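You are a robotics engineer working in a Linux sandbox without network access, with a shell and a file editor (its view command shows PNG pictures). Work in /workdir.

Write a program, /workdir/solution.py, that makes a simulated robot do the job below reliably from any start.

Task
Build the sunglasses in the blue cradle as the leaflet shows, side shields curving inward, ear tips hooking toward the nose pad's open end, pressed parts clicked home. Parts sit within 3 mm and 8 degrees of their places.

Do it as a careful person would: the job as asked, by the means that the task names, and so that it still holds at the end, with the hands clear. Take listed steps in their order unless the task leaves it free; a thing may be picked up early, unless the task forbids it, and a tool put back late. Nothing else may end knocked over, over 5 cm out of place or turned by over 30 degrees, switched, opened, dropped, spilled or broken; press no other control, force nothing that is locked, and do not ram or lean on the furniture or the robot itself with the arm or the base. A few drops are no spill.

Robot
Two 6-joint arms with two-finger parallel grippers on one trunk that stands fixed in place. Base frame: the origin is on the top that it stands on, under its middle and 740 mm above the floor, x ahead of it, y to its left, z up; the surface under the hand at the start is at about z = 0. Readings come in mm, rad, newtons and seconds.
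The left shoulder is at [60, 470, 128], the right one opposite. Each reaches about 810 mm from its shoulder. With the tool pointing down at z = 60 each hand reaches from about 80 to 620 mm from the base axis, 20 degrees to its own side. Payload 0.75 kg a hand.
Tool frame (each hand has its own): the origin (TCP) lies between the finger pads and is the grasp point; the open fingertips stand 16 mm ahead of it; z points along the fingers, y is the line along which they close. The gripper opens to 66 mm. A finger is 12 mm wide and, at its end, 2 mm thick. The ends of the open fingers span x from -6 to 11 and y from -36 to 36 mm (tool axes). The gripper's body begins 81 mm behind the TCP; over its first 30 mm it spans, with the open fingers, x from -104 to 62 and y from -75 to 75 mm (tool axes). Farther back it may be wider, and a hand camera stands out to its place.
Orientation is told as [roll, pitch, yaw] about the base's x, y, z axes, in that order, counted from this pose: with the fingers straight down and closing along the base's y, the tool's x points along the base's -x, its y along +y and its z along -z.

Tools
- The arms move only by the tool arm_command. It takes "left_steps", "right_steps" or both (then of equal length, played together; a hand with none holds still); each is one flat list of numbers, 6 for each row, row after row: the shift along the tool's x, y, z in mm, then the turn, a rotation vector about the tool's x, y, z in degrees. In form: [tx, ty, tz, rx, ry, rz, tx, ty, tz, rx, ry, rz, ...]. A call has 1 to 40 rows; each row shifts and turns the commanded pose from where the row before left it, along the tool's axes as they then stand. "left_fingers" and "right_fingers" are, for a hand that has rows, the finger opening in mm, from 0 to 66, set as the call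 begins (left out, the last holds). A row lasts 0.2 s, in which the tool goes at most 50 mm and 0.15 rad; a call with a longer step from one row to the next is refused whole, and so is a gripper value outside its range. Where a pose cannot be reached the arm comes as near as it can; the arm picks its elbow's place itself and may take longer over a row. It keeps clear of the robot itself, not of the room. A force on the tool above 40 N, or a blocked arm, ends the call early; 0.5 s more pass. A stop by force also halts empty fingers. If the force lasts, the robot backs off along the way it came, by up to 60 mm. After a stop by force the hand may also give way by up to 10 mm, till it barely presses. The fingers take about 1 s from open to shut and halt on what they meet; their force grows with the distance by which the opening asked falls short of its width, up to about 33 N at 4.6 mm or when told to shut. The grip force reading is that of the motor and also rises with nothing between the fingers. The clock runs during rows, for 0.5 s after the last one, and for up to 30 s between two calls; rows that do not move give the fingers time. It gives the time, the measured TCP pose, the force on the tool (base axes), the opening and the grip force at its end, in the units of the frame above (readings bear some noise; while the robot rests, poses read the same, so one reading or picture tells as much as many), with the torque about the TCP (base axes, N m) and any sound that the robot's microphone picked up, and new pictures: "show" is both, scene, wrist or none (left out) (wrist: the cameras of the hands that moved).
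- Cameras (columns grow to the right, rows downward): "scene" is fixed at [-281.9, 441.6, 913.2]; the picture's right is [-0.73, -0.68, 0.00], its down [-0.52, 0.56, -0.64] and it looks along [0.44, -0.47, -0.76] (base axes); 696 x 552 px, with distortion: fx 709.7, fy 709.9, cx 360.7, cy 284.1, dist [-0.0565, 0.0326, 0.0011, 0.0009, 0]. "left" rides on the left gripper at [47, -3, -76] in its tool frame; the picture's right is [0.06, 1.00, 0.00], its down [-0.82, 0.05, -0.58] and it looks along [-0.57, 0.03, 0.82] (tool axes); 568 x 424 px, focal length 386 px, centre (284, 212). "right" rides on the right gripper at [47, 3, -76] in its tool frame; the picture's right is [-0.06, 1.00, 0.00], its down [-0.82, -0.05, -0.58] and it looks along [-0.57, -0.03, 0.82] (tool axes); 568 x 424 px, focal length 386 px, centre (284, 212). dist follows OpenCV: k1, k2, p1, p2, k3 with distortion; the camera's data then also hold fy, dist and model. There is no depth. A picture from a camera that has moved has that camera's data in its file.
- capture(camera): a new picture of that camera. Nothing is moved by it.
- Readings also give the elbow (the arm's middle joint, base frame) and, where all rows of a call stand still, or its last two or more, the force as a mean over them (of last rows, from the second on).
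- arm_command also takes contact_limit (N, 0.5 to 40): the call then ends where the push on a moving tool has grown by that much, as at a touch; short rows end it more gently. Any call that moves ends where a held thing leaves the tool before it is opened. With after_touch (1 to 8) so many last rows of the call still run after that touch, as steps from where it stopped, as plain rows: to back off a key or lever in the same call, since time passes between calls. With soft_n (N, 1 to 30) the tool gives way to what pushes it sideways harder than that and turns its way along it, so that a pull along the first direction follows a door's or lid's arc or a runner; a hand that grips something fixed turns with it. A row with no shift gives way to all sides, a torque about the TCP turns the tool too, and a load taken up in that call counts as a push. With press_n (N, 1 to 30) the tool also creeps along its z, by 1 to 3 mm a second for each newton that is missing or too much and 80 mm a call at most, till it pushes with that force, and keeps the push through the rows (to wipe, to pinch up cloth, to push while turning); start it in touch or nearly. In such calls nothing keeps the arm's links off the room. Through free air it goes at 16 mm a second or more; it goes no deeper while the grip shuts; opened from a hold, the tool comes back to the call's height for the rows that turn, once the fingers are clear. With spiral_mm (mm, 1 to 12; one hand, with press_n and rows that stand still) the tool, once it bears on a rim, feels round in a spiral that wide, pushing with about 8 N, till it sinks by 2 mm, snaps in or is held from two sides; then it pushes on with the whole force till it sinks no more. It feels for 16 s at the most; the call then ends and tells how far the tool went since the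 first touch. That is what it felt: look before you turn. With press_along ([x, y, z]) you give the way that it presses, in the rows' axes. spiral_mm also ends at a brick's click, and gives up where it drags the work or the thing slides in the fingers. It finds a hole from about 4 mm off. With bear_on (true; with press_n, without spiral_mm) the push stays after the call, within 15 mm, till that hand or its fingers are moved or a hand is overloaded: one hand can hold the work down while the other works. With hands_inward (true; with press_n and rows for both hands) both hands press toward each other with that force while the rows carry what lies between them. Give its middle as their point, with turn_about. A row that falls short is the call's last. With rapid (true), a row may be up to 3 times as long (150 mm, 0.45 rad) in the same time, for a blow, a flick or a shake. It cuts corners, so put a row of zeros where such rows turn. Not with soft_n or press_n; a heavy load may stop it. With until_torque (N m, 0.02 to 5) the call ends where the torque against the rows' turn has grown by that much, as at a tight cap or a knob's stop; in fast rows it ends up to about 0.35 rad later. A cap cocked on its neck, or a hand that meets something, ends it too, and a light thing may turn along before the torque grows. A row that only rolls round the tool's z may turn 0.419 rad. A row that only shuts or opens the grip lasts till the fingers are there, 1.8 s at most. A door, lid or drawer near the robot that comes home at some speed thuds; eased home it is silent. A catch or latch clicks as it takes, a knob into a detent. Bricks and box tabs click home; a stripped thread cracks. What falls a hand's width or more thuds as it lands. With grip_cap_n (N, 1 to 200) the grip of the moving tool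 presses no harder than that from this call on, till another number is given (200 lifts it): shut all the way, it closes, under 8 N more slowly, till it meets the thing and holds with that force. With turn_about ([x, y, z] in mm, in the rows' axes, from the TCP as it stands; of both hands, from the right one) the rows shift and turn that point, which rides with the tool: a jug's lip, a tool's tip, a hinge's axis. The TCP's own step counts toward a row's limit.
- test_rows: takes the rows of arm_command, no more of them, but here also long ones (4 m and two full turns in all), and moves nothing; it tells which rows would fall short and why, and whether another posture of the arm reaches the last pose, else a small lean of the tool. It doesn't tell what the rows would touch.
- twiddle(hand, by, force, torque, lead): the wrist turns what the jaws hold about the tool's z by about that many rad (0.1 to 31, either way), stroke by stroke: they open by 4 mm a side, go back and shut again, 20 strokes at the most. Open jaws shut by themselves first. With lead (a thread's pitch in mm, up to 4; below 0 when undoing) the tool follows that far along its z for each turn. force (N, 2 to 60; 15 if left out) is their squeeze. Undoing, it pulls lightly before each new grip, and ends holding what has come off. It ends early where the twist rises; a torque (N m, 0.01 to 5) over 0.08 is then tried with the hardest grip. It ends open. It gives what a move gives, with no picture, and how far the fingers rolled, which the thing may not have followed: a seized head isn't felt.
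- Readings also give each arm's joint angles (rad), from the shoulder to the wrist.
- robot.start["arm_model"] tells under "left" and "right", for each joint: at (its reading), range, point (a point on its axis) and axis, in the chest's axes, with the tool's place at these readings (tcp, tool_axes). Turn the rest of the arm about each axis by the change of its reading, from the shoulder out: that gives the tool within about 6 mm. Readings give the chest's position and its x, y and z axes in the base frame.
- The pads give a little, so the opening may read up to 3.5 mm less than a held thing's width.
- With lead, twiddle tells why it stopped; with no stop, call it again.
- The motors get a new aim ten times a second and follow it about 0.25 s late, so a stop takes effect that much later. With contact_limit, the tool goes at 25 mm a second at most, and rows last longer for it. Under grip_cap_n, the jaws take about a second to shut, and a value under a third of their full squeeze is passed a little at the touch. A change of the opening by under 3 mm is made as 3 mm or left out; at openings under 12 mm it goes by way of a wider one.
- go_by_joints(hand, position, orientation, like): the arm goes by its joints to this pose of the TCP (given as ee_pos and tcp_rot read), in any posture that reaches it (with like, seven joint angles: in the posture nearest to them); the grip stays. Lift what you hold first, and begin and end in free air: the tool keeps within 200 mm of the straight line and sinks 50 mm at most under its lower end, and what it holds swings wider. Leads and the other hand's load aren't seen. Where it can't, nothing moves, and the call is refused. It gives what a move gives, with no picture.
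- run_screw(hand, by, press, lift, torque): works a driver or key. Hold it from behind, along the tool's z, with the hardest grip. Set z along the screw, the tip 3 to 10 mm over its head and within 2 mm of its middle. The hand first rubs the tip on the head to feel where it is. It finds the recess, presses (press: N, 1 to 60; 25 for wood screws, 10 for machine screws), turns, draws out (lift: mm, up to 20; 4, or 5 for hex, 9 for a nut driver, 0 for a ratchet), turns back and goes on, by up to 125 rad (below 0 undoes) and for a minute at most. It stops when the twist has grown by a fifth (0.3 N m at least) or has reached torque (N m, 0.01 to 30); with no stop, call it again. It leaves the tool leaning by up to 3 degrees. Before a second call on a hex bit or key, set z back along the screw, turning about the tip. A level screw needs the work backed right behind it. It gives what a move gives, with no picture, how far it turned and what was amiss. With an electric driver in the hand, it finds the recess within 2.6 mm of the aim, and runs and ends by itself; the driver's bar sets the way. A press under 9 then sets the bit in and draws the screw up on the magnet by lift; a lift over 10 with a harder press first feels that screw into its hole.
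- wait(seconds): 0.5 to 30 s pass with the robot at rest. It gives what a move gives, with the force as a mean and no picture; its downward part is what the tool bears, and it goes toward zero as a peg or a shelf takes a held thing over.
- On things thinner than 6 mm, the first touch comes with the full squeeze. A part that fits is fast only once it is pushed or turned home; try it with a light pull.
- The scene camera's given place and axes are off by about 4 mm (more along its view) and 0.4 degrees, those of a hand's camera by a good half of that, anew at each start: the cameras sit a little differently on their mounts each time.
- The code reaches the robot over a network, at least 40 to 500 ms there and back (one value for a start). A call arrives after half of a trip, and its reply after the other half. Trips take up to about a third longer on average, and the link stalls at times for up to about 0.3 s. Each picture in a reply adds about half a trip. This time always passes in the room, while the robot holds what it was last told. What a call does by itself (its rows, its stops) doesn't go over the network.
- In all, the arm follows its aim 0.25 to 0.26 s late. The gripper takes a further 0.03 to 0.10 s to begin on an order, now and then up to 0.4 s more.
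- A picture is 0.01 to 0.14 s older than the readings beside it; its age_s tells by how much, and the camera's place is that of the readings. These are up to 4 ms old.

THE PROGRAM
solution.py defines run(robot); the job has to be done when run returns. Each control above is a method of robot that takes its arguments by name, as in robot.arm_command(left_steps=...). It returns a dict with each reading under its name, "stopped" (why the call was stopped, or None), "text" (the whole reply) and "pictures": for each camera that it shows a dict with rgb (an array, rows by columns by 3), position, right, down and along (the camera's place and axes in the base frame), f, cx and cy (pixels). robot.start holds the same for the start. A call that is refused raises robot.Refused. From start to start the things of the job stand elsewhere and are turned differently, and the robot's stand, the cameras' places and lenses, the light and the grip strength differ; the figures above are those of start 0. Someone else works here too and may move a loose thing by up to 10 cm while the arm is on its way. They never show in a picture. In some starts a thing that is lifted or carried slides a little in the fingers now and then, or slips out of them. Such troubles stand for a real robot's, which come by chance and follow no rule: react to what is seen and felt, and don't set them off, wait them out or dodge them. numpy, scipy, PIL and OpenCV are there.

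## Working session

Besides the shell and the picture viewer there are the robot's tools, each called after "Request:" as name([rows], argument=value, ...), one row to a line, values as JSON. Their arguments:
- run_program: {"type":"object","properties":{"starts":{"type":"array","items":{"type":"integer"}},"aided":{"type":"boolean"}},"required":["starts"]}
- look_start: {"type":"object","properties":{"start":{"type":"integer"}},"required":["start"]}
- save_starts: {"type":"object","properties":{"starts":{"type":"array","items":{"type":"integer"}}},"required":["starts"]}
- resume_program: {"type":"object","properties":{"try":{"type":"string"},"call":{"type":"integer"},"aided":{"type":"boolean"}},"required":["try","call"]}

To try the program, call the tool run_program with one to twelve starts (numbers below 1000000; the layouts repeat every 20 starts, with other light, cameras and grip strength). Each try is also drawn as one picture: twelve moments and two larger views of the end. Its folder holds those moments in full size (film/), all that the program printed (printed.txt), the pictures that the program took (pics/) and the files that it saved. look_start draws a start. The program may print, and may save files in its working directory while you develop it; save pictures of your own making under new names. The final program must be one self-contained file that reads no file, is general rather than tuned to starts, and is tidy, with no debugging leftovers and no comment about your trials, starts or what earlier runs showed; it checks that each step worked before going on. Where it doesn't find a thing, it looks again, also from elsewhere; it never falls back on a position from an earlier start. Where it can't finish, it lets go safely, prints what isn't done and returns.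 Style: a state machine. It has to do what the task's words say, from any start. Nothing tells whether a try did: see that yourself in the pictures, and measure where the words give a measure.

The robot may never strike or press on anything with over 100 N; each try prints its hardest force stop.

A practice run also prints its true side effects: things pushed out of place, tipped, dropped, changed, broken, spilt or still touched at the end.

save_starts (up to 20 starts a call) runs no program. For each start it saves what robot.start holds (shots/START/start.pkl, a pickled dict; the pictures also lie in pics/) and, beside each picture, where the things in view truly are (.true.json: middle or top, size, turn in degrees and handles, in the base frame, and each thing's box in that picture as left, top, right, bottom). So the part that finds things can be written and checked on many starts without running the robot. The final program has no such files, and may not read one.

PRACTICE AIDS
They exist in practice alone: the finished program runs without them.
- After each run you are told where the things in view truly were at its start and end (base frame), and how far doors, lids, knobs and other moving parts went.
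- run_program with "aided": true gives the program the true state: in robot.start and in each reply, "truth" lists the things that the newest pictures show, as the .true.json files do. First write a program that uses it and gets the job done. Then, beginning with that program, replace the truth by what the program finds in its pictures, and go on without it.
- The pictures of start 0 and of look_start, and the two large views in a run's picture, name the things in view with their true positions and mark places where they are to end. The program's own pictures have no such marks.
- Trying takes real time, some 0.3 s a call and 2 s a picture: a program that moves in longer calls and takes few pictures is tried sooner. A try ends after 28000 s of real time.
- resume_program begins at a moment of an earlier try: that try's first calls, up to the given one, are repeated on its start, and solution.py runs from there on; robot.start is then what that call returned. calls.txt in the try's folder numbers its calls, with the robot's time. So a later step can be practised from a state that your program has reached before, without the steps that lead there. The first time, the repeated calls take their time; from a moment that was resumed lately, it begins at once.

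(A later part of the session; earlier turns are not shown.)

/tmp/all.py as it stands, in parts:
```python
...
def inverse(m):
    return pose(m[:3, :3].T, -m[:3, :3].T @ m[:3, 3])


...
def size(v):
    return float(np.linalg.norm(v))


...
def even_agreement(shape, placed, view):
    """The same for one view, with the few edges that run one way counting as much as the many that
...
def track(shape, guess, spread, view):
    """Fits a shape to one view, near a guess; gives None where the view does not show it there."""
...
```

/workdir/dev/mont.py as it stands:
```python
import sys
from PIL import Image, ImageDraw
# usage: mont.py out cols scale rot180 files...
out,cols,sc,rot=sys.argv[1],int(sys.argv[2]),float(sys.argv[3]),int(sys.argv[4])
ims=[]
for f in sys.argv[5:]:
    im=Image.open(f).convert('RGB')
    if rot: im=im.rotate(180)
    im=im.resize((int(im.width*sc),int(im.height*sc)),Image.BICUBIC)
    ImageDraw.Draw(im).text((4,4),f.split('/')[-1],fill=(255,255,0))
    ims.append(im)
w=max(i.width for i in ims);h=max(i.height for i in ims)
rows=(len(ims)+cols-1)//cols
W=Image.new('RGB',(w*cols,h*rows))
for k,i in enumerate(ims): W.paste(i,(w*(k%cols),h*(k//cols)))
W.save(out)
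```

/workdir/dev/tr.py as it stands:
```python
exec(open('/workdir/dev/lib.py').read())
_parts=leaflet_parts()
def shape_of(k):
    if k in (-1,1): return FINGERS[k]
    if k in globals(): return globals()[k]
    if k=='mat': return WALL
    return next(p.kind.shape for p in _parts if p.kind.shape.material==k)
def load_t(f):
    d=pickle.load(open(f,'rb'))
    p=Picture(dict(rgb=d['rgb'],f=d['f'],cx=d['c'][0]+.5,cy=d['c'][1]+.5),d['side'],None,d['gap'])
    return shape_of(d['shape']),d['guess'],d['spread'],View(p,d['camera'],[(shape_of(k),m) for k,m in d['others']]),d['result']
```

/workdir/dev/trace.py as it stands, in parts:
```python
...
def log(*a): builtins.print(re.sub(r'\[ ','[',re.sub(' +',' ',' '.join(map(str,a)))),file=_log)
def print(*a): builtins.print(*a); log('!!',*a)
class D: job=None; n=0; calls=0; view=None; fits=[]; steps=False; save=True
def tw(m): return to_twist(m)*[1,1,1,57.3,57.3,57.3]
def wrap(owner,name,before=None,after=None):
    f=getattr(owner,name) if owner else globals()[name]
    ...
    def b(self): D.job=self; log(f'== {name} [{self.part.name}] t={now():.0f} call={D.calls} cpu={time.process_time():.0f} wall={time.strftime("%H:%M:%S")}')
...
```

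```bash
cd /workdir && ls runs/056_start287/o05[3-6]* runs/056_start287/o062* && python3 dev/mont.py /tmp/m.jpg 2 0.8 0 runs/056_start287/o053_1blue.jpg runs/056_start287/o054_1blue.jpg runs/056_start287/o056_1blue.jpg runs/056_start287/o062_1blue.jpg
```

```text
runs/056_start287/o053_1blue.jpg
runs/056_start287/o053_2blue.jpg
runs/056_start287/o054_1blue.jpg
runs/056_start287/o054_2blue.jpg
runs/056_start287/o055_1blue.jpg
runs/056_start287/o055_2blue.jpg
runs/056_start287/o056_1blue.jpg
runs/056_start287/o056_2blue.jpg
runs/056_start287/o062_1blue.jpg
runs/056_start287/o062_2blue.jpg
```

View /tmp/m.jpg

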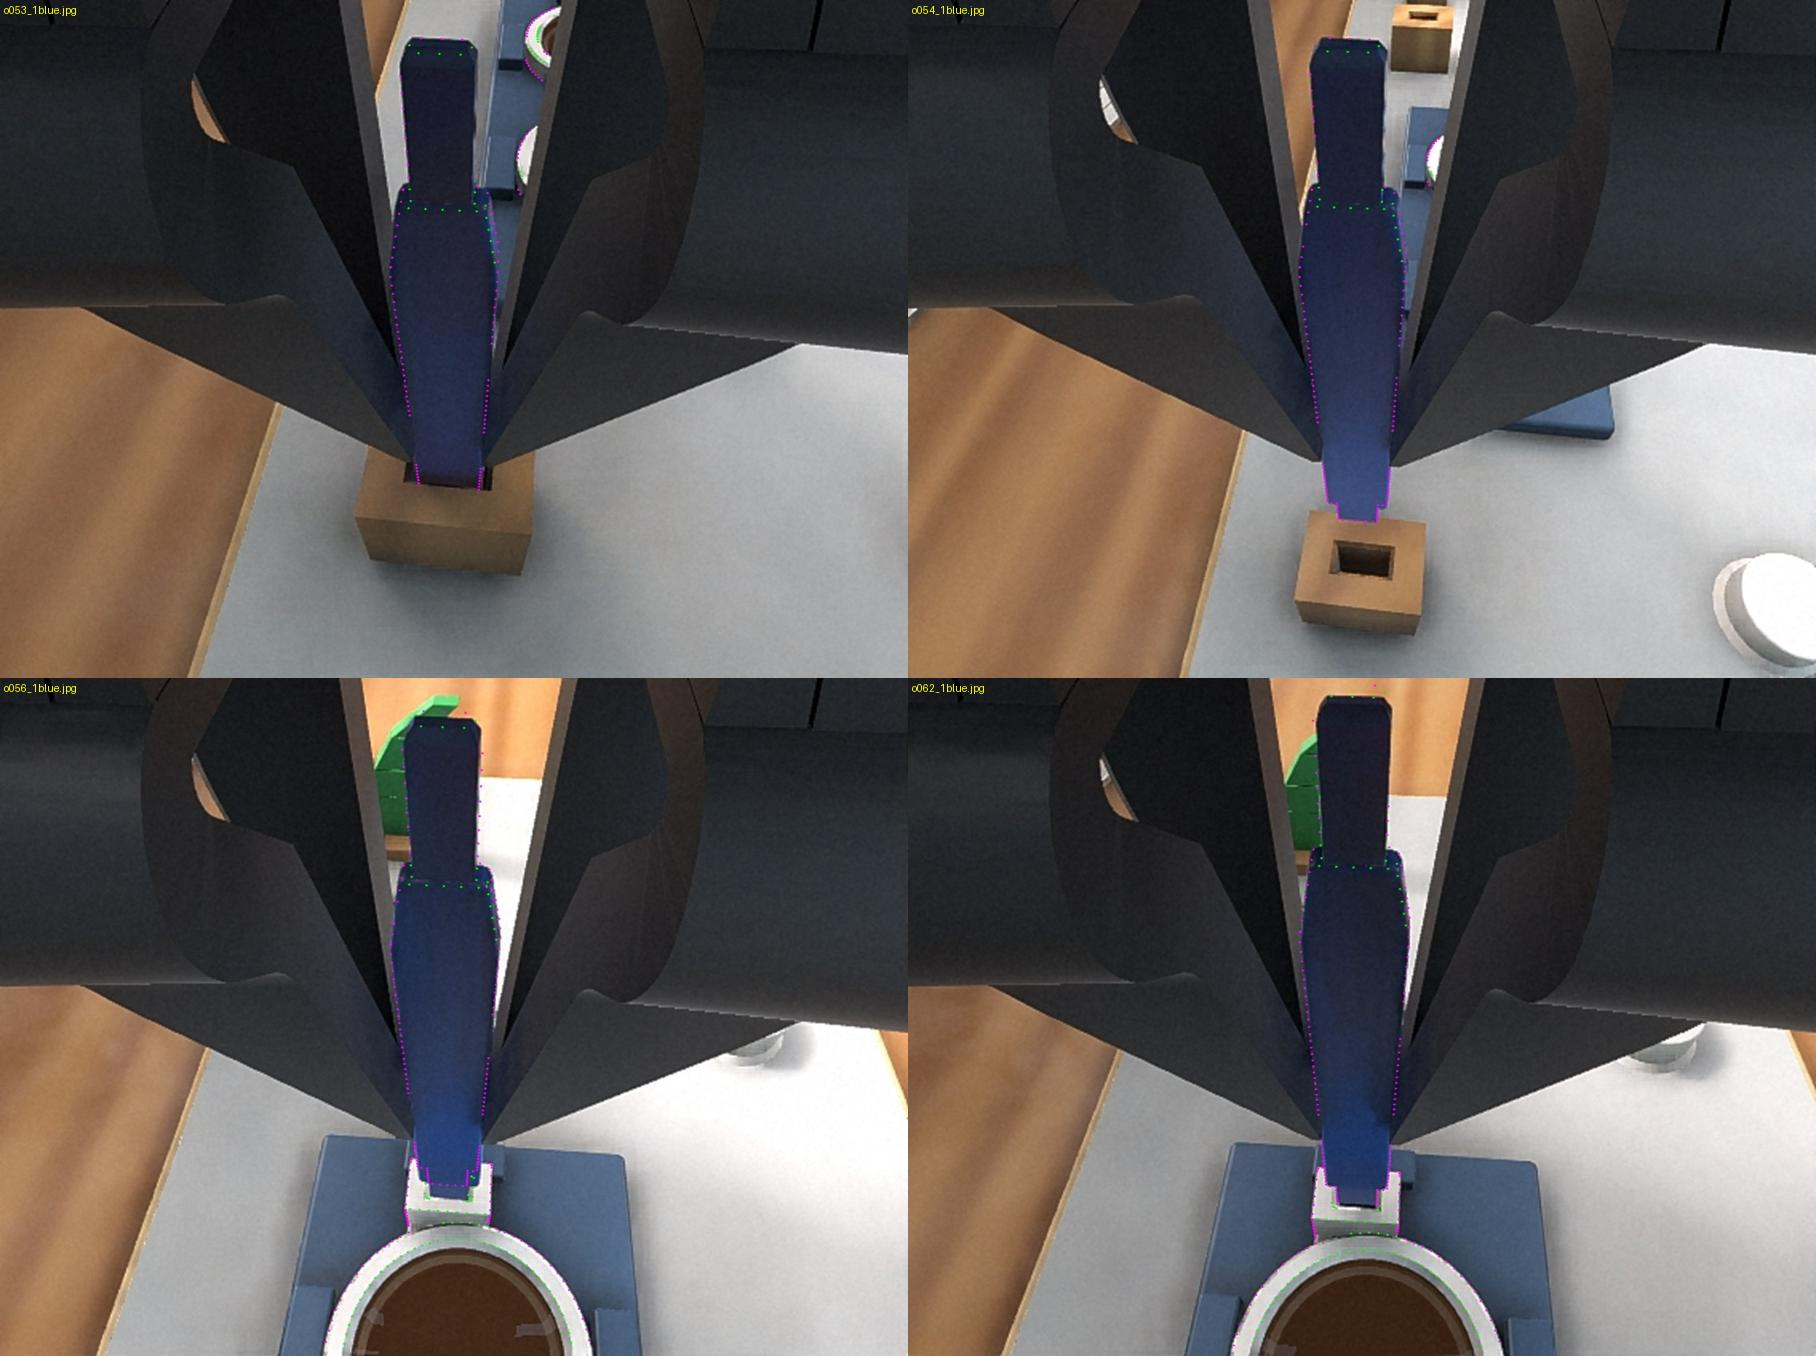

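```bash
cd /workdir && ls dev/*.py | tr '\n' ' '; sed -n 1,40p dev/t_track.py 2>/dev/null | cut -c1-220
```

```text
dev/ba.py dev/cmp_rec.py dev/col.py dev/crop.py dev/e1.py dev/e10.py dev/e2.py dev/e3.py dev/e4.py dev/e5.py dev/e6.py dev/e7.py dev/e8.py dev/e9.py dev/eng0.py dev/exp_base.py dev/fing.py dev/grid.py dev/lens_stats.py dev/lib.py dev/lib0.py dev/mk_loose.py dev/mk_rec.py dev/mont.py dev/par0.py dev/plot.py dev/rests.py dev/retries.py dev/slides.py dev/sub.py dev/t_blem.py dev/t_board.py dev/t_cal.py dev/t_find.py dev/t_fr.py dev/t_hand.py dev/t_hand2.py dev/t_look.py dev/t_n.py dev/t_plan.py dev/t_rand.py dev/t_rec.py dev/t_rec2.py dev/t_stiff.py dev/t_tip.py dev/t_track.py dev/tr.py dev/trace.py dev/x1.py dev/x2.py dev/x3.py dev/x_askew.py dev/x_drop.py dev/x_lens.py dev/x_look.py dev/x_nudge.py dev/x_reach.py dev/x_wall.py dev/x_why.py import os; os.environ['OMP_NUM_THREADS']=os.environ['OPENBLAS_NUM_THREADS']='1'
exec(open('/workdir/dev/tr.py').read())
cv2.setNumThreads(1)
tag,part=sys.argv[1],int(sys.argv[2])
if os.path.exists(f'/tmp/var_{tag}.py'): exec(open(f'/tmp/var_{tag}.py').read())
for f in sorted(glob.glob(sys.argv[3]))[part::2]:
    sh,guess,spread,view,res=load_t(f)
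    P=track(sh,guess,spread,view)
    if (P is None)!=(res is None): print(f[5:],sh.material,'was',None if res is None else round(even_agreement(sh,res,view),2),'now',None if P is None else round(even_agreement(sh,P,view),2))
    elif P is not None:
        a,b=even_agreement(sh,res,view),even_agreement(sh,P,view)
        print('D',sh.material,round(apart(sh,res,P),2),round(a,3),round(b,3),f[5:])
```

```bash
cd /workdir && cat dev/tr.py | cut -c1-250; cat dev/slides.py | cut -c1-250; sed -n 1,200p src/b_vision.py
```

```text
exec(open('/workdir/dev/lib.py').read())
_parts=leaflet_parts()
def shape_of(k):
    if k in (-1,1): return FINGERS[k]
    if k in globals(): return globals()[k]
    if k=='mat': return WALL
    return next(p.kind.shape for p in _parts if p.kind.shape.material==k)
def load_t(f):
    d=pickle.load(open(f,'rb'))
    p=Picture(dict(rgb=d['rgb'],f=d['f'],cx=d['c'][0]+.5,cy=d['c'][1]+.5),d['side'],None,d['gap'])
    return shape_of(d['shape']),d['guess'],d['spread'],View(p,d['camera'],[(shape_of(k),m) for k,m in d['others']]),d['result']
import sys,re,glob,numpy as np
for d in sorted(glob.glob(f'runs/{sys.argv[1]}_start*')):
    st='';pic=''
    for l in open(d+'/log.txt'):
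        if l.startswith('=='): st=' '.join(l.split()[1:4])
        if l.startswith(' pic'): pic=l.split()[1]
        m=re.match(r' track (\w+) (NONE )?moved \[(.*?)\] \[(.*?)\].*out (.*)',l)
        if m:
            a,b=(np.array(x.split(),float) for x in m.group(3,4))
            if m.group(2) or np.linalg.norm(a)>float(sys.argv[2]) or np.linalg.norm(b[:2] if m.group(1)=='brown' else b)>float(sys.argv[3]): print(d[5:],st,pic,m.group(1),m.group(2) or '',a,b,m.group(5))


# ---------------------------------------------------------------- pictures and edges

def cast(scene, rays):
    """What each camera ray meets first in a list of (shape, pose in the camera):
    its depth, the index in the list, the material and the surface normal."""
    depth, normal = np.full(len(rays), 1e4), np.zeros((len(rays), 3))
    body, material = np.full(len(rays), -1), np.full(len(rays), -1)
    directions = rays / np.linalg.norm(rays, axis=1, keepdims=True)
    for index, (shape, placed) in enumerate(scene):
        origin, local = inverse(placed)[:3, 3], rays @ placed[:3, :3]
        centres = apply(placed, shape.centres)
        near = (directions @ centres.T) ** 2 >= (centres ** 2).sum(1) - shape.radii ** 2
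        for solid in np.nonzero(near.any(0))[0]:
            chosen, planes = np.nonzero(near[:, solid])[0], shape.planes[solid]
            slope = local[chosen] @ planes[:, :3].T
            slope[np.abs(slope) < 1e-12] = 1e-12
            reach = -(planes[:, :3] @ origin + planes[:, 3]) / slope
            entries = np.where(slope < 0, reach, -1e9)
            enter, leave = entries.max(1), np.where(slope > 0, reach, 1e9).min(1)
            hit = (enter <= leave) & (enter > 0) & (enter < depth[chosen])
            met = chosen[hit]
            depth[met], body[met], material[met] = enter[hit], index, shape.materials[solid]
            normal[met] = planes[entries[hit].argmax(1), :3] @ placed[:3, :3].T
    return depth, body, material, normal


@dataclass
class Edges:
    """Visible edge samples of a shape: points in its frame, their normals in the picture,
    and the materials to either side."""
    points: np.ndarray
    normals: np.ndarray
    materials: np.ndarray

    def where(self, chosen):
        return Edges(self.points[chosen], self.normals[chosen], self.materials[chosen])

    @property
    def outline(self):
        return self.materials[:, 0] != self.materials[:, 1]


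class Picture:
    """A hand camera's picture, with the readings of that hand."""

    def __init__(self, data, side, reading, gap):
        self.rgb = np.asarray(data['rgb'])[..., :3]
        self.smooth = cv2.GaussianBlur(np.sqrt(self.rgb.astype(np.float32)), (0, 0), 0.7)
        self.height, self.width = self.rgb.shape[:2]
        self.focal, self.centre = data['f'], np.array([data['cx'], data['cy']]) - 0.5
        self.side, self.reading, self.gap = side, reading, gap
        self.camera, self.shows_board = None, False         # the camera's pose on the board

    def project(self, points):
        return points[:, :2] / np.maximum(points[:, 2:], 1) * self.focal + self.centre

    def rays(self, pixels):
        return np.c_[(np.asarray(pixels) - self.centre) / self.focal, np.ones(len(pixels))]

    def contains(self, pixels, border=4):
        return ((pixels > border) & (pixels < (self.width - 1 - border, self.height - 1 - border))).all(1)

    def edges(self, scene, index):
        shape, placed = scene[index]
        points = apply(placed, shape.points)
        pixels = self.project(points)
        along = self.project(points + 0.1 * shape.tangents @ placed[:3, :3].T) - pixels
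        length = np.linalg.norm(along, axis=1)
        seen = (points[:, 2] > 15) & self.contains(pixels) & (length * points[:, 2] > 0.025 * self.focal)
        own, depth, pixels = shape.points[seen], points[seen, 2], pixels[seen]
        normals = along[seen] @ [[0, 1], [-1, 0]] / length[seen, None]
        probes = np.vstack([pixels + offset * normals for offset in (-0.3, 0.3, -2, 2)])
        met, body, material, facing = (a.reshape(4, len(own), *a.shape[1:]) for a in cast(scene, self.rays(probes)))
        visible = ((np.abs(met[:2] - depth) < 1.2) & (body[:2] == index)).any(0) & (met[:2].min(0) > depth - 1.2)
        marked = (material[0] != material[1]) | ((facing[0] * facing[1]).sum(1) < 0.8) | (np.abs(met[0] - met[1]) > 3)
        clean = (material[:2] == material[2:]).all(0)
        return Edges(own, normals, material[:2].T).where(visible & marked & clean)

    def contrasts(self, edges):
        """The direction in colour of the step across each edge; zero where that is not known."""
        step = np.sqrt(PALETTE[edges.materials[:, 1]]) - np.sqrt(PALETTE[edges.materials[:, 0]])
        length = np.linalg.norm(step, axis=1, keepdims=True)
        known = (length > 1.5) & (edges.materials >= 0).all(1, keepdims=True)
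        return known * step / np.maximum(length, 1e-6)

    def match(self, edges, placed, radius):
        """How far along its normal the picture shows each edge, and how clearly (0 to 1)."""
        count = len(edges.points)
        if not count:
            return np.zeros(0), np.zeros(0)
        pixels, normals = self.project(apply(placed, edges.points)), edges.normals
        steps = np.arange(-radius - 1, radius + 1.01, 0.5)
        profile = 0
        for aside in (-1, 0, 1):
            grid = (pixels + aside * normals @ [[0, 1], [-1, 0]])[:, None] + steps[:, None] * normals[:, None]
            profile = profile + cv2.remap(self.smooth, grid.astype(np.float32), None, cv2.INTER_LINEAR,
                                          borderMode=cv2.BORDER_REPLICATE) / 3
        slope, steps = profile[:, 2:] - profile[:, :-2], steps[1:-1]
        strength, contrast = np.linalg.norm(slope, axis=2), self.contrasts(edges)
        agrees = ((slope * contrast[:, None]).sum(2) > 0.3 * strength) | ~contrast.any(1)[:, None]
        peak = np.pad((strength[:, 1:-1] >= strength[:, :-2]) & (strength[:, 1:-1] > strength[:, 2:]), ((0, 0), (1, 1)))
        merit = peak * agrees * np.sqrt(strength) * np.exp(-0.5 * (steps / (0.8 * radius)) ** 2)
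        rows, best = np.arange(count), np.clip(merit.argmax(1), 1, len(steps) - 2)
        before, top, after = (strength[rows, best + k] for k in (-1, 0, 1))
        fine = np.clip(0.5 * (before - after) / np.minimum(before - 2 * top + after, -1e-6), -0.5, 0.5)
        return steps[best] + 0.5 * fine, (merit[rows, best] > 0) * np.clip((top - 0.08) / 0.6, 0, 1)

    def equations(self, edges, placed, radius, samples=50):
        """Normal equations for the twist, in the shape's own frame, that lays its edges on the picture's.
        Neighbouring samples err alike, so all together count as no more than so many samples."""
        if radius > 3:
            edges = edges.where(edges.outline)
        offsets, clarity = self.match(edges, placed, radius)
        points = apply(placed, edges.points)
        gradient = np.c_[edges.normals, -(edges.normals * points[:, :2]).sum(1) / points[:, 2]]
        gradient = (gradient * self.focal / points[:, 2:]) @ placed[:3, :3]
        jacobian = np.c_[gradient, np.cross(edges.points, gradient)]
        weight = clarity ** 2 / (1 + (3 * offsets / radius) ** 2) * np.where(edges.outline, 1, 0.4)
        weight *= min(1, samples / max(weight.sum(), 1)) / (0.25 * radius) ** 2
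        return jacobian.T @ (weight[:, None] * jacobian), jacobian.T @ (weight * offsets)

    def agreement(self, edges, placed, within=1.0):
        """For each edge sample, whether the picture shows it in its place."""
        offsets, clarity = self.match(edges, placed, 2)
        return (np.abs(offsets) < within) & (clarity > 0.1)

    def best_offset(self, edges, placed, reach, turns=(0,), scales=(1,)):
        """Searches the picture for an outline; gives the pixels where its samples fit best."""
        contrast = self.contrasts(edges).astype(np.float32)
        pixels = self.project(apply(placed, edges.points))
        slack, half = 20, int(reach) // 2
        border = 2 * (half + slack) + 2
        blurred = cv2.GaussianBlur(self.smooth, (0, 0), 2.0)
        dx, dy = (np.pad(cv2.Sobel(blurred, cv2.CV_32F, *order) / 8, ((border, border), (border, border), (0, 0)))
                  [::2, ::2] for order in ((1, 0), (0, 1)))
        useful = np.nonzero(contrast.any(1) & self.contains(pixels))[0]
        useful = useful[np.unique(np.round(pixels[useful] / 5), axis=0, return_index=True)[1]]
        if len(useful) < 6:
            return pixels
        maps = []
        for k in useful:
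            u, v = np.round((pixels[k] + border) / 2).astype(int)
            window = np.s_[v - half - slack:v + half + slack + 1, u - half - slack:u + half + slack + 1]
            maps.append(np.clip((dx[window] * edges.normals[k, 0] + dy[window] * edges.normals[k, 1]) @ contrast[k],
                                -0.15, 0.35))
        middle, best = pixels[useful].mean(0), (-np.inf, pixels)
        for rotation, scale in itertools.product(turns, scales):
            moved = (pixels - middle) @ turn(rotation * Z)[:2, :2].T * scale + middle
            starts = np.clip(np.round((moved - pixels)[useful] / 2).astype(int), -slack, slack) + slack
            total = sum(m[v:v + 2 * half + 1, u:u + 2 * half + 1] for m, (u, v) in zip(maps, starts))
            if total.max() > best[0]:
                row, column = np.unravel_index(total.argmax(), total.shape)
                best = total.max(), moved + 2 * (np.array([column, row]) - half)
        return best[1]

    def point_equations(self, own, placed, pixels, spread):
        """Normal equations for the twist that brings a shape's points to the given pixels."""
        points = apply(placed, own)
        matrix, vector = np.zeros((6, 6)), np.zeros(6)
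        for axis in (0, 1):
            gradient = np.c_[np.tile(np.eye(2)[axis], (len(own), 1)), -points[:, axis] / points[:, 2]]
            gradient = (gradient * self.focal / points[:, 2:]) @ placed[:3, :3]
            jacobian = np.c_[gradient, np.cross(own, gradient)]
            matrix += jacobian.T @ jacobian
            vector += jacobian.T @ (pixels - self.project(points))[:, axis]
        return matrix / (len(own) * spread ** 2), vector / (len(own) * spread ** 2)

    def silhouette(self, scene, scale=1.0, corner=(0, 0), extent=None):
        """The pixels that a scene covers, in a window of the picture drawn at a scale."""
        width, height = extent or (self.width, self.height)
        mask = np.zeros((height, width), np.uint8)
        for shape, placed in scene:
            for corners in shape.corners:
                points = apply(placed, corners)
                front, behind = points[points[:, 2] >= 5], points[points[:, 2] < 5]
                if len(front):
                    cuts = [a + (b - a) * (a[2] - 5) / (a[2] - b[2]) for a in front for b in behind]
                    pixels = (self.project(np.vstack([front, *cuts])) - corner + 0.5) * scale - 0.5
                    hull = cv2.convexHull(np.round(pixels * 8).astype(np.int32))
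                    cv2.fillConvexPoly(mask, hull, 1, shift=3)
        return mask > 0


def seen_from(camera, scene):
    view = inverse(camera)
    return [(shape, view @ placed) for shape, placed in scene]


# ---------------------------------------------------------------- calibration

class Calibration:
    """A Kalman filter over what the readings do not tell: for each arm the zeros of its joints,
    the seat of its camera and the play that is left, and the places of board and frame."""
    JOINTS, SEAT, PLAY = ({1: slice(k, k + 6), -1: slice(k + 18, k + 24)} for k in (0, 6, 12))
    BOARD, FRAME = slice(36, 42), slice(42, 48)
    PLAY_SPREAD = np.array([0.4, 0.4, 0.4, 0.004, 0.004, 0.003])
    BOARD_SPREAD = np.array([50, 50, 0.2, 1e-4, 1e-4, 0.2])
```

```bash
cd /workdir && cat > dev/t_two.py <<'EOF'
import os; os.environ['OMP_NUM_THREADS']=os.environ['OPENBLAS_NUM_THREADS']='1'
exec(open('/workdir/dev/tr.py').read())
for d in sorted(glob.glob(sys.argv[1])):
    st={};cur=''
    for l in open(d+'/log.txt'):
        if l.startswith('=='): cur=' '.join(l.split()[1:4])
        if l.startswith(' pic'): st[int(l.split()[1])]=cur
    for f in sorted(glob.glob(d+'/t*_2.pkl')):
        n=int(f[-9:-6])
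        if not st[n].startswith(('lift','insert','set_down')): continue
        a=load_t(f[:-5]+'1.pkl'); b=load_t(f)
        if a[0].material!=b[0].material or a[4] is None or b[4] is None: continue
        ea,eb=even_agreement(a[0],a[4],a[3]),even_agreement(b[0],b[4],b[3])
        dd=b[4][:3,3]-a[4][:3,3]
        print(d[5:],n,st[n],'ea %.2f eb %.2f'%(ea,eb),'d %.1f'%size(dd[:2]),'%.1f'%dd[2], '<<<' if size(dd[:2])>1 else '')
EOF
python3 dev/t_two.py 'runs/05[256]_start*' > /tmp/two.txt; wc -l /tmp/two.txt; grep '<<<' /tmp/two.txt
```

```text
366 /tmp/two.txt
052_start240 53 lift [blue temple] ea 0.37 eb 0.41 d 8.9 1.6 <<<
052_start240 54 lift [blue temple] ea 0.45 eb 0.78 d 1.5 0.2 <<<
052_start242 37 lift [nose pad] ea 0.47 eb 0.58 d 1.1 -1.8 <<<
052_start242 46 lift [red temple] ea 0.60 eb 0.52 d 7.0 0.1 <<<
052_start242 81 lift [yellow ear ea 0.45 eb 0.38 d 1.1 3.9 <<<
052_start244 37 lift [nose pad] ea 0.36 eb 0.48 d 1.3 -2.2 <<<
052_start244 46 lift [red temple] ea 0.79 eb 0.80 d 1.0 -0.3 <<<
052_start244 56 insert [blue temple] ea 0.46 eb 0.63 d 2.4 -0.4 <<<
052_start244 57 insert [blue temple] ea 0.57 eb 0.80 d 5.1 1.5 <<<
052_start246 37 lift [nose pad] ea 0.36 eb 0.39 d 3.6 -2.9 <<<
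052_start246 38 lift [nose pad] ea 0.44 eb 0.41 d 1.6 -1.5 <<<
052_start246 39 insert [nose pad] ea 0.46 eb 0.49 d 1.2 -4.5 <<<
052_start246 53 lift [blue temple] ea 0.71 eb 0.80 d 1.9 -1.2 <<<
052_start248 39 set_down [nose pad] ea 0.19 eb 0.19 d 3.5 -3.2 <<<
052_start248 46 insert [nose pad] ea 0.51 eb 0.51 d 4.6 -2.5 <<<
052_start248 60 lift [blue temple] ea 0.55 eb 0.56 d 1.2 -0.2 <<<
052_start250 37 lift [nose pad] ea 0.26 eb 0.36 d 1.5 -2.8 <<<
052_start250 46 lift [red temple] ea 0.57 eb 0.69 d 9.2 1.8 <<<
052_start250 53 lift [blue temple] ea 0.73 eb 0.69 d 1.1 -0.2 <<<
052_start254 37 lift [nose pad] ea 0.25 eb 0.33 d 1.0 -2.0 <<<
052_start255 38 lift [nose pad] ea 0.11 eb 0.16 d 1.3 -1.7 <<<
052_start255 53 lift [blue temple] ea 0.58 eb 0.55 d 1.5 1.0 <<<
052_start256 39 set_down [nose pad] ea 0.30 eb 0.32 d 2.5 -3.4 <<<
052_start256 44 lift [nose pad] ea 0.36 eb 0.45 d 2.4 -3.4 <<<
052_start257 37 lift [nose pad] ea 0.49 eb 0.52 d 1.5 -0.7 <<<
052_start257 38 lift [nose pad] ea 0.25 eb 0.28 d 4.7 -2.1 <<<
052_start257 39 insert [nose pad] ea 0.46 eb 0.36 d 2.5 -1.2 <<<
052_start257 40 insert [nose pad] ea 0.74 eb 0.79 d 2.0 -0.8 <<<
052_start259 40 set_down [nose pad] ea 0.32 eb 0.18 d 2.7 4.6 <<<
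052_start259 45 lift [nose pad] ea 0.45 eb 0.50 d 1.0 -1.9 <<<
052_start259 54 lift [red temple] ea 0.42 eb 0.51 d 1.5 0.2 <<<
052_start259 64 insert [blue temple] ea 0.42 eb 0.71 d 1.2 0.0 <<<
055_start272 44 lift [red temple] ea 0.79 eb 0.82 d 1.1 0.7 <<<
055_start272 51 lift [blue temple] ea 0.49 eb 0.46 d 1.5 0.0 <<<
055_start273 53 lift [blue temple] ea 0.63 eb 0.69 d 3.0 -0.8 <<<
055_start274 39 lift [nose pad] ea 0.27 eb 0.32 d 1.1 -2.3 <<<
055_start275 37 lift [nose pad] ea 0.16 eb 0.09 d 2.0 -3.6 <<<
055_start276 42 insert [nose pad] ea 0.28 eb 0.27 d 1.2 -4.2 <<<
055_start276 84 lift [yellow ear ea 0.52 eb 0.40 d 1.1 -0.4 <<<
055_start276 85 lift [yellow ear ea 0.64 eb 0.75 d 1.2 -2.3 <<<
055_start277 38 lift [nose pad] ea 0.28 eb 0.36 d 4.6 -2.0 <<<
055_start277 46 lift [red temple] ea 0.57 eb 0.42 d 1.1 0.2 <<<
055_start277 49 insert [red temple] ea 0.62 eb 0.70 d 3.0 -0.5 <<<
055_start277 53 lift [blue temple] ea 0.75 eb 0.66 d 1.6 1.1 <<<
055_start277 94 lift [yellow ear ea 0.58 eb 0.51 d 1.2 2.1 <<<
055_start278 37 lift [nose pad] ea 0.17 eb 0.29 d 1.1 -1.8 <<<
055_start278 46 lift [red temple] ea 0.63 eb 0.70 d 2.1 -0.8 <<<
055_start278 54 lift [blue temple] ea 0.24 eb 0.64 d 7.2 -1.8 <<<
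055_start278 75 lift [yellow ear ea 0.67 eb 0.93 d 1.6 2.3 <<<
055_start279 38 lift [nose pad] ea 0.29 eb 0.40 d 2.0 -3.0 <<<
055_start279 45 lift [nose pad] ea 0.37 eb 0.42 d 2.0 -3.1 <<<
055_start279 54 lift [red temple] ea 0.49 eb 0.52 d 1.2 0.6 <<<
055_start279 61 lift [blue temple] ea 0.71 eb 0.73 d 1.7 -1.3 <<<
055_start279 95 lift [right shield] ea 0.68 eb 0.77 d 1.5 0.8 <<<
055_start280 53 lift [blue temple] ea 0.45 eb 0.47 d 1.0 1.1 <<<
055_start282 46 lift [red temple] ea 0.57 eb 0.54 d 3.4 -0.2 <<<
055_start282 49 insert [red temple] ea 0.61 eb 0.78 d 1.3 -0.0 <<<
055_start282 53 lift [blue temple] ea 0.71 eb 0.69 d 1.4 1.7 <<<
055_start282 94 lift [yellow ear ea 0.48 eb 0.52 d 1.1 2.1 <<<
055_start283 37 lift [nose pad] ea 0.52 eb 0.56 d 4.2 -4.7 <<<
055_start283 55 insert [blue temple] ea 0.46 eb 0.82 d 1.6 0.3 <<<
056_start284 37 lift [nose pad] ea 0.43 eb 0.44 d 1.2 -1.8 <<<
056_start284 39 insert [nose pad] ea 0.29 eb 0.28 d 1.1 -4.1 <<<
056_start284 54 lift [blue temple] ea 0.68 eb 0.77 d 1.8 -0.0 <<<
056_start284 56 insert [blue temple] ea 0.49 eb 0.73 d 1.6 0.1 <<<
056_start285 61 lift [blue temple] ea 0.40 eb 0.75 d 1.1 -0.3 <<<
056_start286 37 lift [nose pad] ea 0.43 eb 0.48 d 5.3 -5.5 <<<
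056_start286 46 lift [red temple] ea 0.58 eb 0.57 d 1.1 0.1 <<<
056_start286 54 lift [blue temple] ea 0.78 eb 0.82 d 1.5 -1.0 <<<
056_start287 55 insert [blue temple] ea 0.62 eb 0.69 d 1.4 0.2 <<<
056_start287 56 insert [blue temple] ea 0.67 eb 0.76 d 2.9 -0.6 <<<
056_start287 58 insert [blue temple] ea 0.66 eb 0.72 d 3.0 -0.3 <<<
056_start287 60 insert [blue temple] ea 0.68 eb 0.73 d 3.4 -0.4 <<<
056_start287 61 insert [blue temple] ea 0.42 eb 0.77 d 2.0 -0.4 <<<
056_start289 53 lift [blue temple] ea 0.47 eb 0.48 d 1.1 -0.2 <<<
056_start290 37 lift [nose pad] ea 0.24 eb 0.25 d 1.4 -2.6 <<<
056_start290 47 lift [red temple] ea 0.56 eb 0.85 d 1.2 0.2 <<<
056_start290 53 lift [blue temple] ea 0.31 eb 0.27 d 5.7 0.0 <<<
056_start291 37 lift [nose pad] ea 0.37 eb 0.34 d 4.0 -7.6 <<<
056_start291 54 lift [blue temple] ea 0.36 eb 0.60 d 1.6 -0.8 <<<
056_start291 56 insert [blue temple] ea 0.63 eb 0.61 d 1.1 0.1 <<<
056_start293 37 lift [nose pad] ea 0.44 eb 0.31 d 2.0 -3.5 <<<
056_start295 37 lift [nose pad] ea 0.08 eb 0.12 d 1.2 -2.8 <<<
056_start295 46 lift [red temple] ea 0.72 eb 0.78 d 1.5 -0.4 <<<
056_start295 47 lift [red temple] ea 0.58 eb 0.88 d 1.8 0.3 <<<
```

```bash
cd /workdir && awk '/== lift \[red temple\]/,/== choose \[red temple\]/' runs/055_start277/log.txt | cut -c1-200; python3 - <<'EOF'
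import cv2,numpy as np
fs=['runs/055_start277/o049_1red.jpg','runs/055_start277/o049_2red.jpg','runs/056_start287/o056_1blue.jpg','runs/056_start287/o056_2blue.jpg']
ims=[cv2.resize(cv2.imread(f)[0:760,440:680],None,fx=1.6,fy=1.6,interpolation=cv2.INTER_CUBIC) for f in fs]
cv2.imwrite('/tmp/m.jpg',np.hstack(ims))
EOF
grep -E "insert \[(red|blue|left sh|right sh|left le|right le)" /tmp/two.txt | awk '{print $0, $9-$7}' | sort -k14 -n | head -70
```

```text
== lift [red temple] t=485 call=275 cpu=33 wall=02:07:51
 pic 46 R True [(0, 0.98, 174)] board [191.1 17.48] -0.0 frame [0.22 -0.53 -0.05]
 track red moved [0.16 -0.33 0.63] [1.58 -0.45 -0.07] at [35.66 -132.26 9.42] out 0.56/0.73 filled 0.99
 track red moved [0.21 0.65 0.79] [1.76 -0.35 -0.79] at [35.62 -131.13 9.58] out 0.49/0.69 filled 0.99
 rise 50 n 6 worst [1.36 0.6 ] gap 10.9
 pic 47 R True [(0, 0.88, 197)] board [191.31 17.41] -0.0 frame [0.2 -0.53 -0.07]
 track red moved [-0.13 0.16 -0.58] [-1.66 0.34 1.47] at [36.08 -133.24 61.49] out 0.69/0.81 filled 0.99
== carry [red temple] t=496 call=283 cpu=34 wall=02:08:08
 travel right to [196. 84. 121.] err [0.9 2.6 11.6]
== insert [red temple] t=502 call=285 cpu=34 wall=02:08:14
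 lower left 3.7 err [-0.13 -0.09] rot [0.58 -0.09 -0. ] n 1 F [1.7 9.1 3.1] gap 10.9
 pic 48 R True [(0, 0.85, 145)] board [191.27 17.67] -0.0 frame [0.41 -0.5 -0.23]
 track red moved [-0.11 0.02 -0.78] [-0.51 0.1 -0.21] at [3.06 66.36 48.94] out 0.64/0.74 filled 0.98
 track red moved [-0.12 0.07 -1.04] [-1.17 0.15 -0.14] at [3. 65.82 48.67] out 0.64/0.77 filled 0.98
 lower left 0.5 err [0.89 -0.02] rot [-0.51 -0.11 0.01] n 3 F [1. 4. 3.7] gap 10.9
 pic 49 R True [(0, 0.86, 132)] board [191.3 17.63] -0.0 frame [0.4 -0.44 -0.22]
 track red moved [-0.12 0.22 -0.86] [-0.44 0.05 0.1 ] at [3.4 66.18 34.72] out 0.65/0.78 filled 0.98
 track red moved [-0.25 0.03 -1.42] [-3.57 0.4 0.9 ] at [2.99 63.23 34.21] out 0.58/0.75 filled 0.98
 lower left -0.6 err [0.42 1.51] rot [0.03 -0.28 -0.43] n 2 F [-3. -11.5 0.2] gap 10.9
 steps 0.4,0.6,-0.6/-1 0.4,1.5,0.6/0
 lower left 0.4 err [-0.13 -1.54] rot [-0.38 -0.16 -0.32] n 3 F [2.5 7.3 3.2] gap 10.9
 steps 0.1,0.2,-5.4/1 -0.3,-1.5,-4.8/5 -0.1,-1.5,-0.4/3
 reply ['heard: snap']
 lower left 4.6 err [-0. -1.37] rot [-1.17 0.23 -0.6 ] n 9 F [2.8 12.9 8.5] gap 10.9
 steps 0.1,-1.0,-5.7/6 -0.0,-1.1,-5.6/8 0.1,-1.0,-5.6/4 0.0,-1.0,-5.5/11 0.1,-1.4,-5.4/8 0.1,-1.4,-5.4/10 0.2,-1.2,-5.3/9 0.1,-1.5,-4.5/16 -0.0,-1.4,-4.6/8
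 grip 35.8 -> 35.9
 rise 90 n 8 worst [0.99 1.85] gap 35.9
== check [red temple] t=541 call=314 cpu=36 wall=02:09:02
 pic 50 R True [(0, 0.94, 205)] board [191.83 18.05] 0.0 frame [0.18 -0.7 -0.09]
 track red moved [-0.07 0.21 -0.17] [0.5 -0.1 0.66] at [4.02 66.66 19.83] out 0.81/0.92 filled 1.00
== choose [red temple] t=542 call=315 cpu=36 wall=02:09:04
056_start291 56 insert [blue temple] ea 0.63 eb 0.61 d 1.1 0.1 <<< -0.02
052_start240 48 insert [red temple] ea 0.78 eb 0.78 d 0.0 -0.1  0
052_start240 49 insert [red temple] ea 0.64 eb 0.71 d 0.3 0.1  0.07
052_start240 56 insert [blue temple] ea 0.51 eb 0.59 d 0.1 0.2  0.08
052_start241 49 insert [red temple] ea 0.74 eb 0.71 d 0.5 -0.1  -0.03
052_start241 55 insert [blue temple] ea 0.78 eb 0.80 d 0.3 0.4  0.02
052_start241 56 insert [blue temple] ea 0.59 eb 0.64 d 1.0 0.1  0.05
052_start242 48 insert [red temple] ea 0.55 eb 0.58 d 0.1 0.2  0.03
052_start242 49 insert [red temple] ea 0.41 eb 0.42 d 0.3 0.3  0.01
052_start242 55 insert [blue temple] ea 0.66 eb 0.66 d 0.1 -0.3  0
052_start242 56 insert [blue temple] ea 0.55 eb 0.66 d 0.2 -0.3  0.11
052_start244 58 insert [blue temple] ea 0.53 eb 0.53 d 0.0 0.0  0
052_start246 48 insert [red temple] ea 0.73 eb 0.86 d 0.2 -0.5  0.13
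052_start246 49 insert [red temple] ea 0.74 eb 0.71 d 0.1 -0.0  -0.03
052_start246 55 insert [blue temple] ea 0.73 eb 0.79 d 0.1 0.4  0.06
052_start246 56 insert [blue temple] ea 0.66 eb 0.70 d 0.2 0.4  0.04
052_start248 63 insert [blue temple] ea 0.80 eb 0.79 d 0.2 0.2  -0.01
052_start250 49 insert [red temple] ea 0.57 eb 0.55 d 0.2 0.0  -0.02
052_start250 55 insert [blue temple] ea 0.54 eb 0.53 d 0.3 0.5  -0.01
052_start250 56 insert [blue temple] ea 0.59 eb 0.56 d 0.0 0.0  -0.03
052_start250 76 insert [right shield] ea 0.62 eb 0.62 d 0.1 -0.1  0
052_start250 77 insert [right shield] ea 0.48 eb 0.48 d 0.1 -0.0  0
052_start254 56 insert [blue temple] ea 0.78 eb 0.78 d 0.1 0.2  0
052_start255 56 insert [blue temple] ea 0.71 eb 0.71 d 0.0 0.0  0
052_start256 62 insert [blue temple] ea 0.79 eb 0.72 d 0.0 -0.1  -0.07
052_start257 48 insert [red temple] ea 0.80 eb 0.79 d 0.0 -0.0  -0.01
052_start257 49 insert [red temple] ea 0.75 eb 0.75 d 0.0 0.1  0
052_start257 55 insert [blue temple] ea 0.76 eb 0.78 d 0.3 0.7  0.02
052_start257 56 insert [blue temple] ea 0.64 eb 0.76 d 0.2 -0.9  0.12
052_start257 76 insert [right shield] ea 0.77 eb 0.77 d 0.1 -0.1  0
052_start257 77 insert [right shield] ea 0.77 eb 0.77 d 0.1 -0.2  0
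052_start259 56 insert [red temple] ea 0.40 eb 0.39 d 0.6 -0.1  -0.01
052_start259 57 insert [red temple] ea 0.45 eb 0.46 d 0.1 -0.2  0.01
052_start259 63 insert [blue temple] ea 0.69 eb 0.66 d 0.2 -0.7  -0.03
055_start272 53 insert [blue temple] ea 0.73 eb 0.72 d 0.0 0.0  -0.01
055_start272 54 insert [blue temple] ea 0.73 eb 0.73 d 0.0 -0.0  0
055_start273 55 insert [blue temple] ea 0.60 eb 0.55 d 0.1 0.4  -0.05
055_start273 56 insert [blue temple] ea 0.64 eb 0.60 d 0.2 0.4  -0.04
055_start273 69 insert [right shield] ea 0.74 eb 0.74 d 0.0 0.0  0
055_start273 70 insert [right shield] ea 0.75 eb 0.76 d 0.0 0.2  0.01
055_start274 55 insert [blue temple] ea 0.78 eb 0.79 d 0.2 0.4  0.01
055_start274 56 insert [blue temple] ea 0.58 eb 0.52 d 0.2 0.4  -0.06
055_start275 47 insert [red temple] ea 0.68 eb 0.64 d 0.2 0.0  -0.04
055_start275 54 insert [blue temple] ea 0.73 eb 0.73 d 0.1 0.2  0
055_start276 52 insert [red temple] ea 0.74 eb 0.69 d 0.0 0.3  -0.05
055_start276 58 insert [blue temple] ea 0.38 eb 0.66 d 0.5 -0.1  0.28
055_start276 59 insert [blue temple] ea 0.76 eb 0.77 d 0.0 -0.0  0.01
055_start277 48 insert [red temple] ea 0.54 eb 0.53 d 0.5 -0.3  -0.01
055_start277 55 insert [blue temple] ea 0.72 eb 0.71 d 0.1 -0.4  -0.01
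055_start278 55 insert [blue temple] ea 0.77 eb 0.77 d 0.1 -0.2  0
055_start278 56 insert [blue temple] ea 0.77 eb 0.76 d 0.0 -0.1  -0.01
055_start278 62 insert [left shield] ea 0.80 eb 0.80 d 0.1 -0.1  0
055_start279 56 insert [red temple] ea 0.58 eb 0.69 d 0.4 0.1  0.11
055_start279 57 insert [red temple] ea 0.50 eb 0.59 d 0.5 0.4  0.09
055_start279 63 insert [blue temple] ea 0.72 eb 0.71 d 0.0 -0.0  -0.01
055_start279 64 insert [blue temple] ea 0.72 eb 0.70 d 0.0 0.1  -0.02
055_start280 55 insert [blue temple] ea 0.51 eb 0.82 d 0.6 0.2  0.31
055_start280 56 insert [blue temple] ea 0.64 eb 0.64 d 0.0 -0.0  0
055_start281 49 insert [red temple] ea 0.76 eb 0.76 d 0.1 0.0  0
055_start281 56 insert [blue temple] ea 0.74 eb 0.74 d 0.1 0.2  0
055_start281 69 insert [right shield] ea 0.77 eb 0.77 d 0.0 0.1  0
055_start281 70 insert [right shield] ea 0.78 eb 0.77 d 0.0 -0.0  -0.01
055_start282 48 insert [red temple] ea 0.66 eb 0.62 d 0.7 0.2  -0.04
055_start282 56 insert [blue temple] ea 0.65 eb 0.68 d 0.1 -0.5  0.03
055_start283 56 insert [blue temple] ea 0.70 eb 0.71 d 0.1 0.1  0.01
056_start284 55 insert [blue temple] ea 0.56 eb 0.55 d 0.2 -0.1  -0.01
056_start285 62 insert [blue temple] ea 0.76 eb 0.75 d 0.0 -0.2  -0.01
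056_start285 63 insert [blue temple] ea 0.66 eb 0.67 d 0.0 0.1  0.01
056_start286 48 insert [red temple] ea 0.77 eb 0.76 d 0.1 -0.1  -0.01
056_start286 49 insert [red temple] ea 0.59 eb 0.60 d 0.0 0.0  0.01
```

View /tmp/m.jpg

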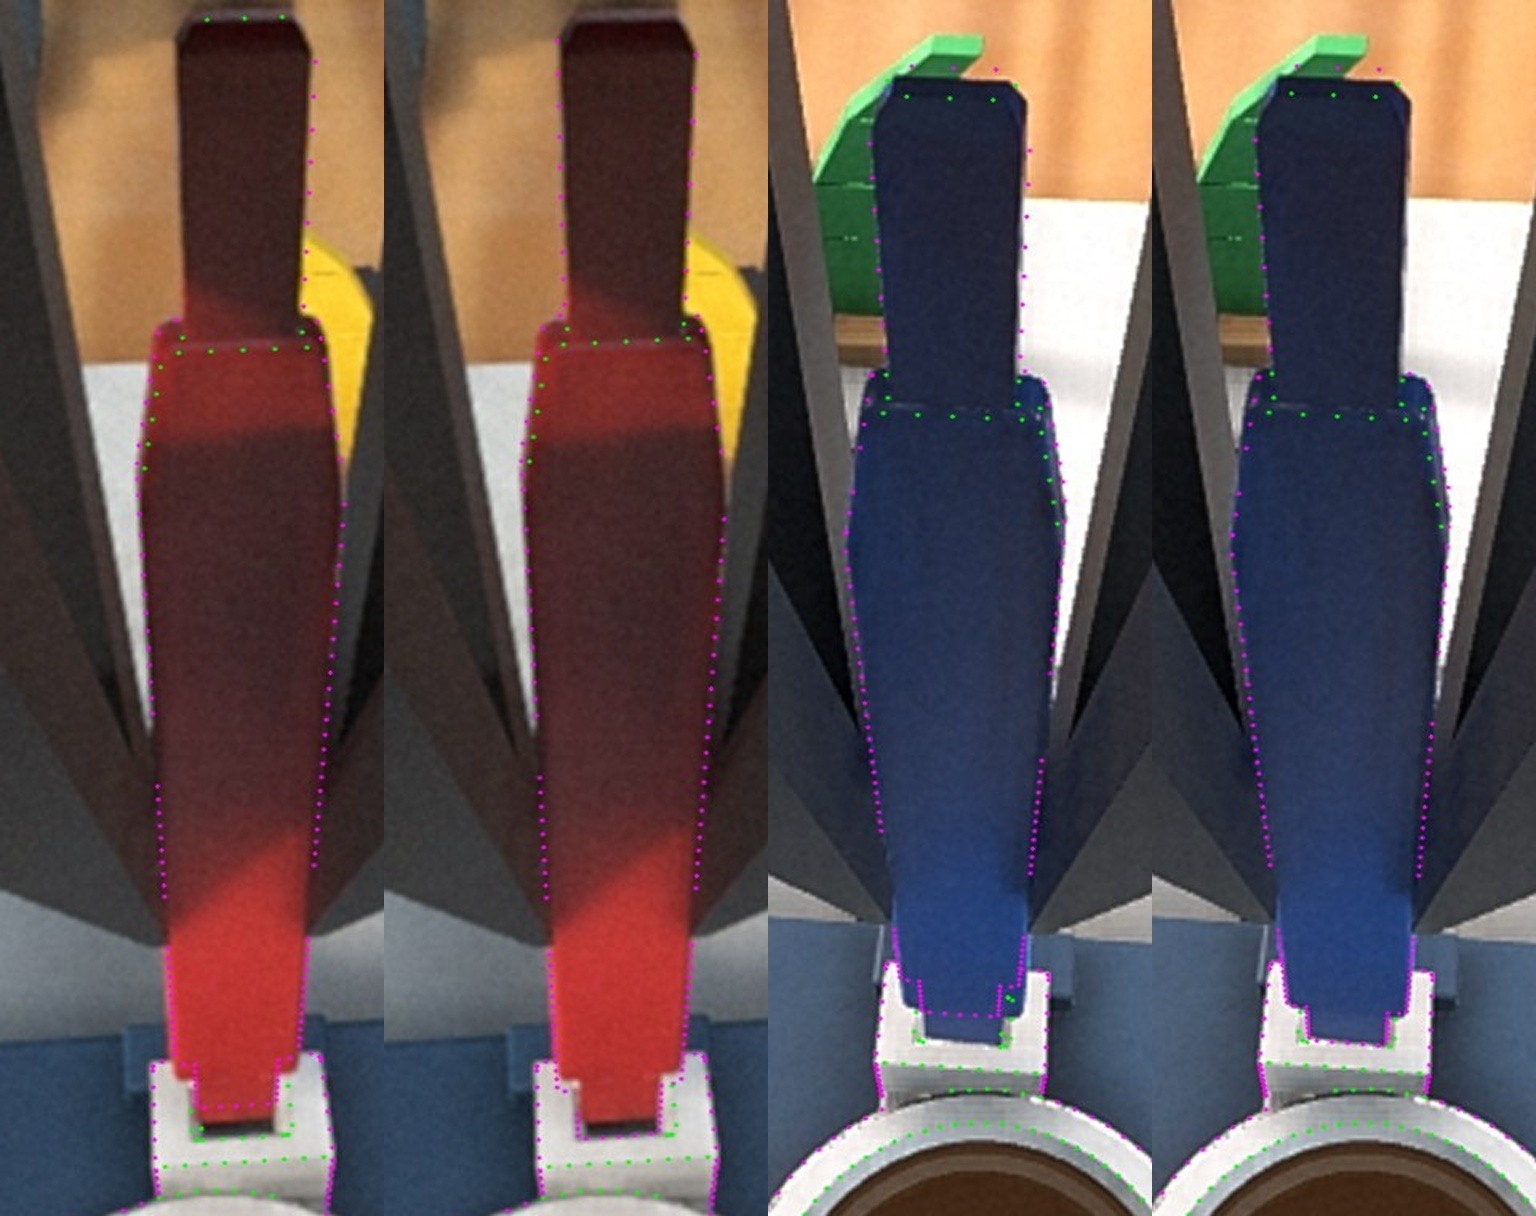

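```bash
cd /workdir && cat > dev/t_lift.py <<'EOF'
import os; os.environ['OMP_NUM_THREADS']=os.environ['OPENBLAS_NUM_THREADS']='1'
exec(open('/workdir/dev/tr.py').read())
cv2.setNumThreads(1)
for d in sorted(glob.glob(sys.argv[1]))[int(sys.argv[2])::2]:
    st={};cur='';k=0
    for l in open(d+'/log.txt'):
        if l.startswith('=='): cur=' '.join(l.split()[1:4]);k=0
        if l.startswith(' pic'): k+=1; st[int(l.split()[1])]=(cur,k)
    rel=None
    for n,(s,k) in st.items():
        f=f'{d}/t{n:03d}_1.pkl'
        if not os.path.exists(f): continue
        if s.startswith('lift') and k==2:
            sh,g,sp,v,r=load_t(f); rel=None
            if r is not None:
                ok=True
                if os.path.exists(f[:-5]+'2.pkl'):
                    b=load_t(f[:-5]+'2.pkl')
                    if b[4] is not None and even_agreement(b[0],b[4],b[3])>even_agreement(sh,r,v)+0.12: ok=False
                if ok: rel=inverse(g)@r
        elif s.startswith('insert') and k<=2 and rel is not None and not 'lens' in s and not 'nose' in s:
            sh,g,sp,v,r=load_t(f)
            r2=track(sh,g@rel,sp,v)
            if r is None or r2 is None: print(d[5:],n,s,'NONE',r is None,r2 is None); continue
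            dd=r2[:3,3]-r[:3,3]
            print(d[5:],n,sh.material,k,'old %.2f new %.2f'%(even_agreement(sh,r,v),even_agreement(sh,r2,v)),'d %.1f %.1f'%(size(dd[:2]),dd[2]),flush=True)
EOF
(python3 dev/t_lift.py 'runs/05[256]_start*' 0 > /tmp/l0.txt & python3 dev/t_lift.py 'runs/05[256]_start*' 1 > /tmp/l1.txt; wait); cat /tmp/l0.txt /tmp/l1.txt > /tmp/l.txt; grep NONE /tmp/l.txt; awk '!/NONE/{n[$3]++;o[$3]+=$6;w[$3]+=$8;d[$3]+=$10} END{for(m in n) print m,n[m],o[m]/n[m],w[m]/n[m],d[m]/n[m]}' /tmp/l.txt; awk '$10>0.6' /tmp/l.txt | sort
```

```text
red 66 0.786515 0.785303 0.140909
yellow 68 0.845441 0.840147 0.142647
black 144 0.896458 0.895625 0.0388889
blue 58 0.682414 0.700345 0.510345
green 70 0.936857 0.939571 0.0542857
052_start248 63 blue 2 old 0.80 new 0.73 d 2.3 0.6
052_start254 55 blue 1 old 0.89 new 0.81 d 0.8 0.1
052_start254 56 blue 2 old 0.78 new 0.70 d 1.5 0.2
052_start255 77 yellow 2 old 0.80 new 0.91 d 0.7 1.1
052_start259 64 blue 2 old 0.42 new 0.69 d 1.0 -0.8
055_start273 56 blue 2 old 0.64 new 0.62 d 1.2 0.7
055_start277 49 red 2 old 0.62 new 0.57 d 1.7 -0.1
055_start280 49 red 2 old 0.87 new 0.92 d 0.8 0.5
055_start280 56 blue 2 old 0.64 new 0.80 d 1.7 -0.2
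055_start283 55 blue 1 old 0.46 new 0.75 d 1.3 -0.3
055_start283 56 blue 2 old 0.70 new 0.61 d 3.1 -0.7
056_start284 56 blue 2 old 0.49 new 0.67 d 1.4 0.4
056_start287 55 blue 1 old 0.62 new 0.68 d 1.2 -0.5
056_start287 56 blue 2 old 0.67 new 0.76 d 2.8 -0.7
056_start290 56 blue 2 old 0.72 new 0.67 d 1.3 -0.1
056_start293 56 blue 2 old 0.81 new 0.75 d 2.4 -0.8
```

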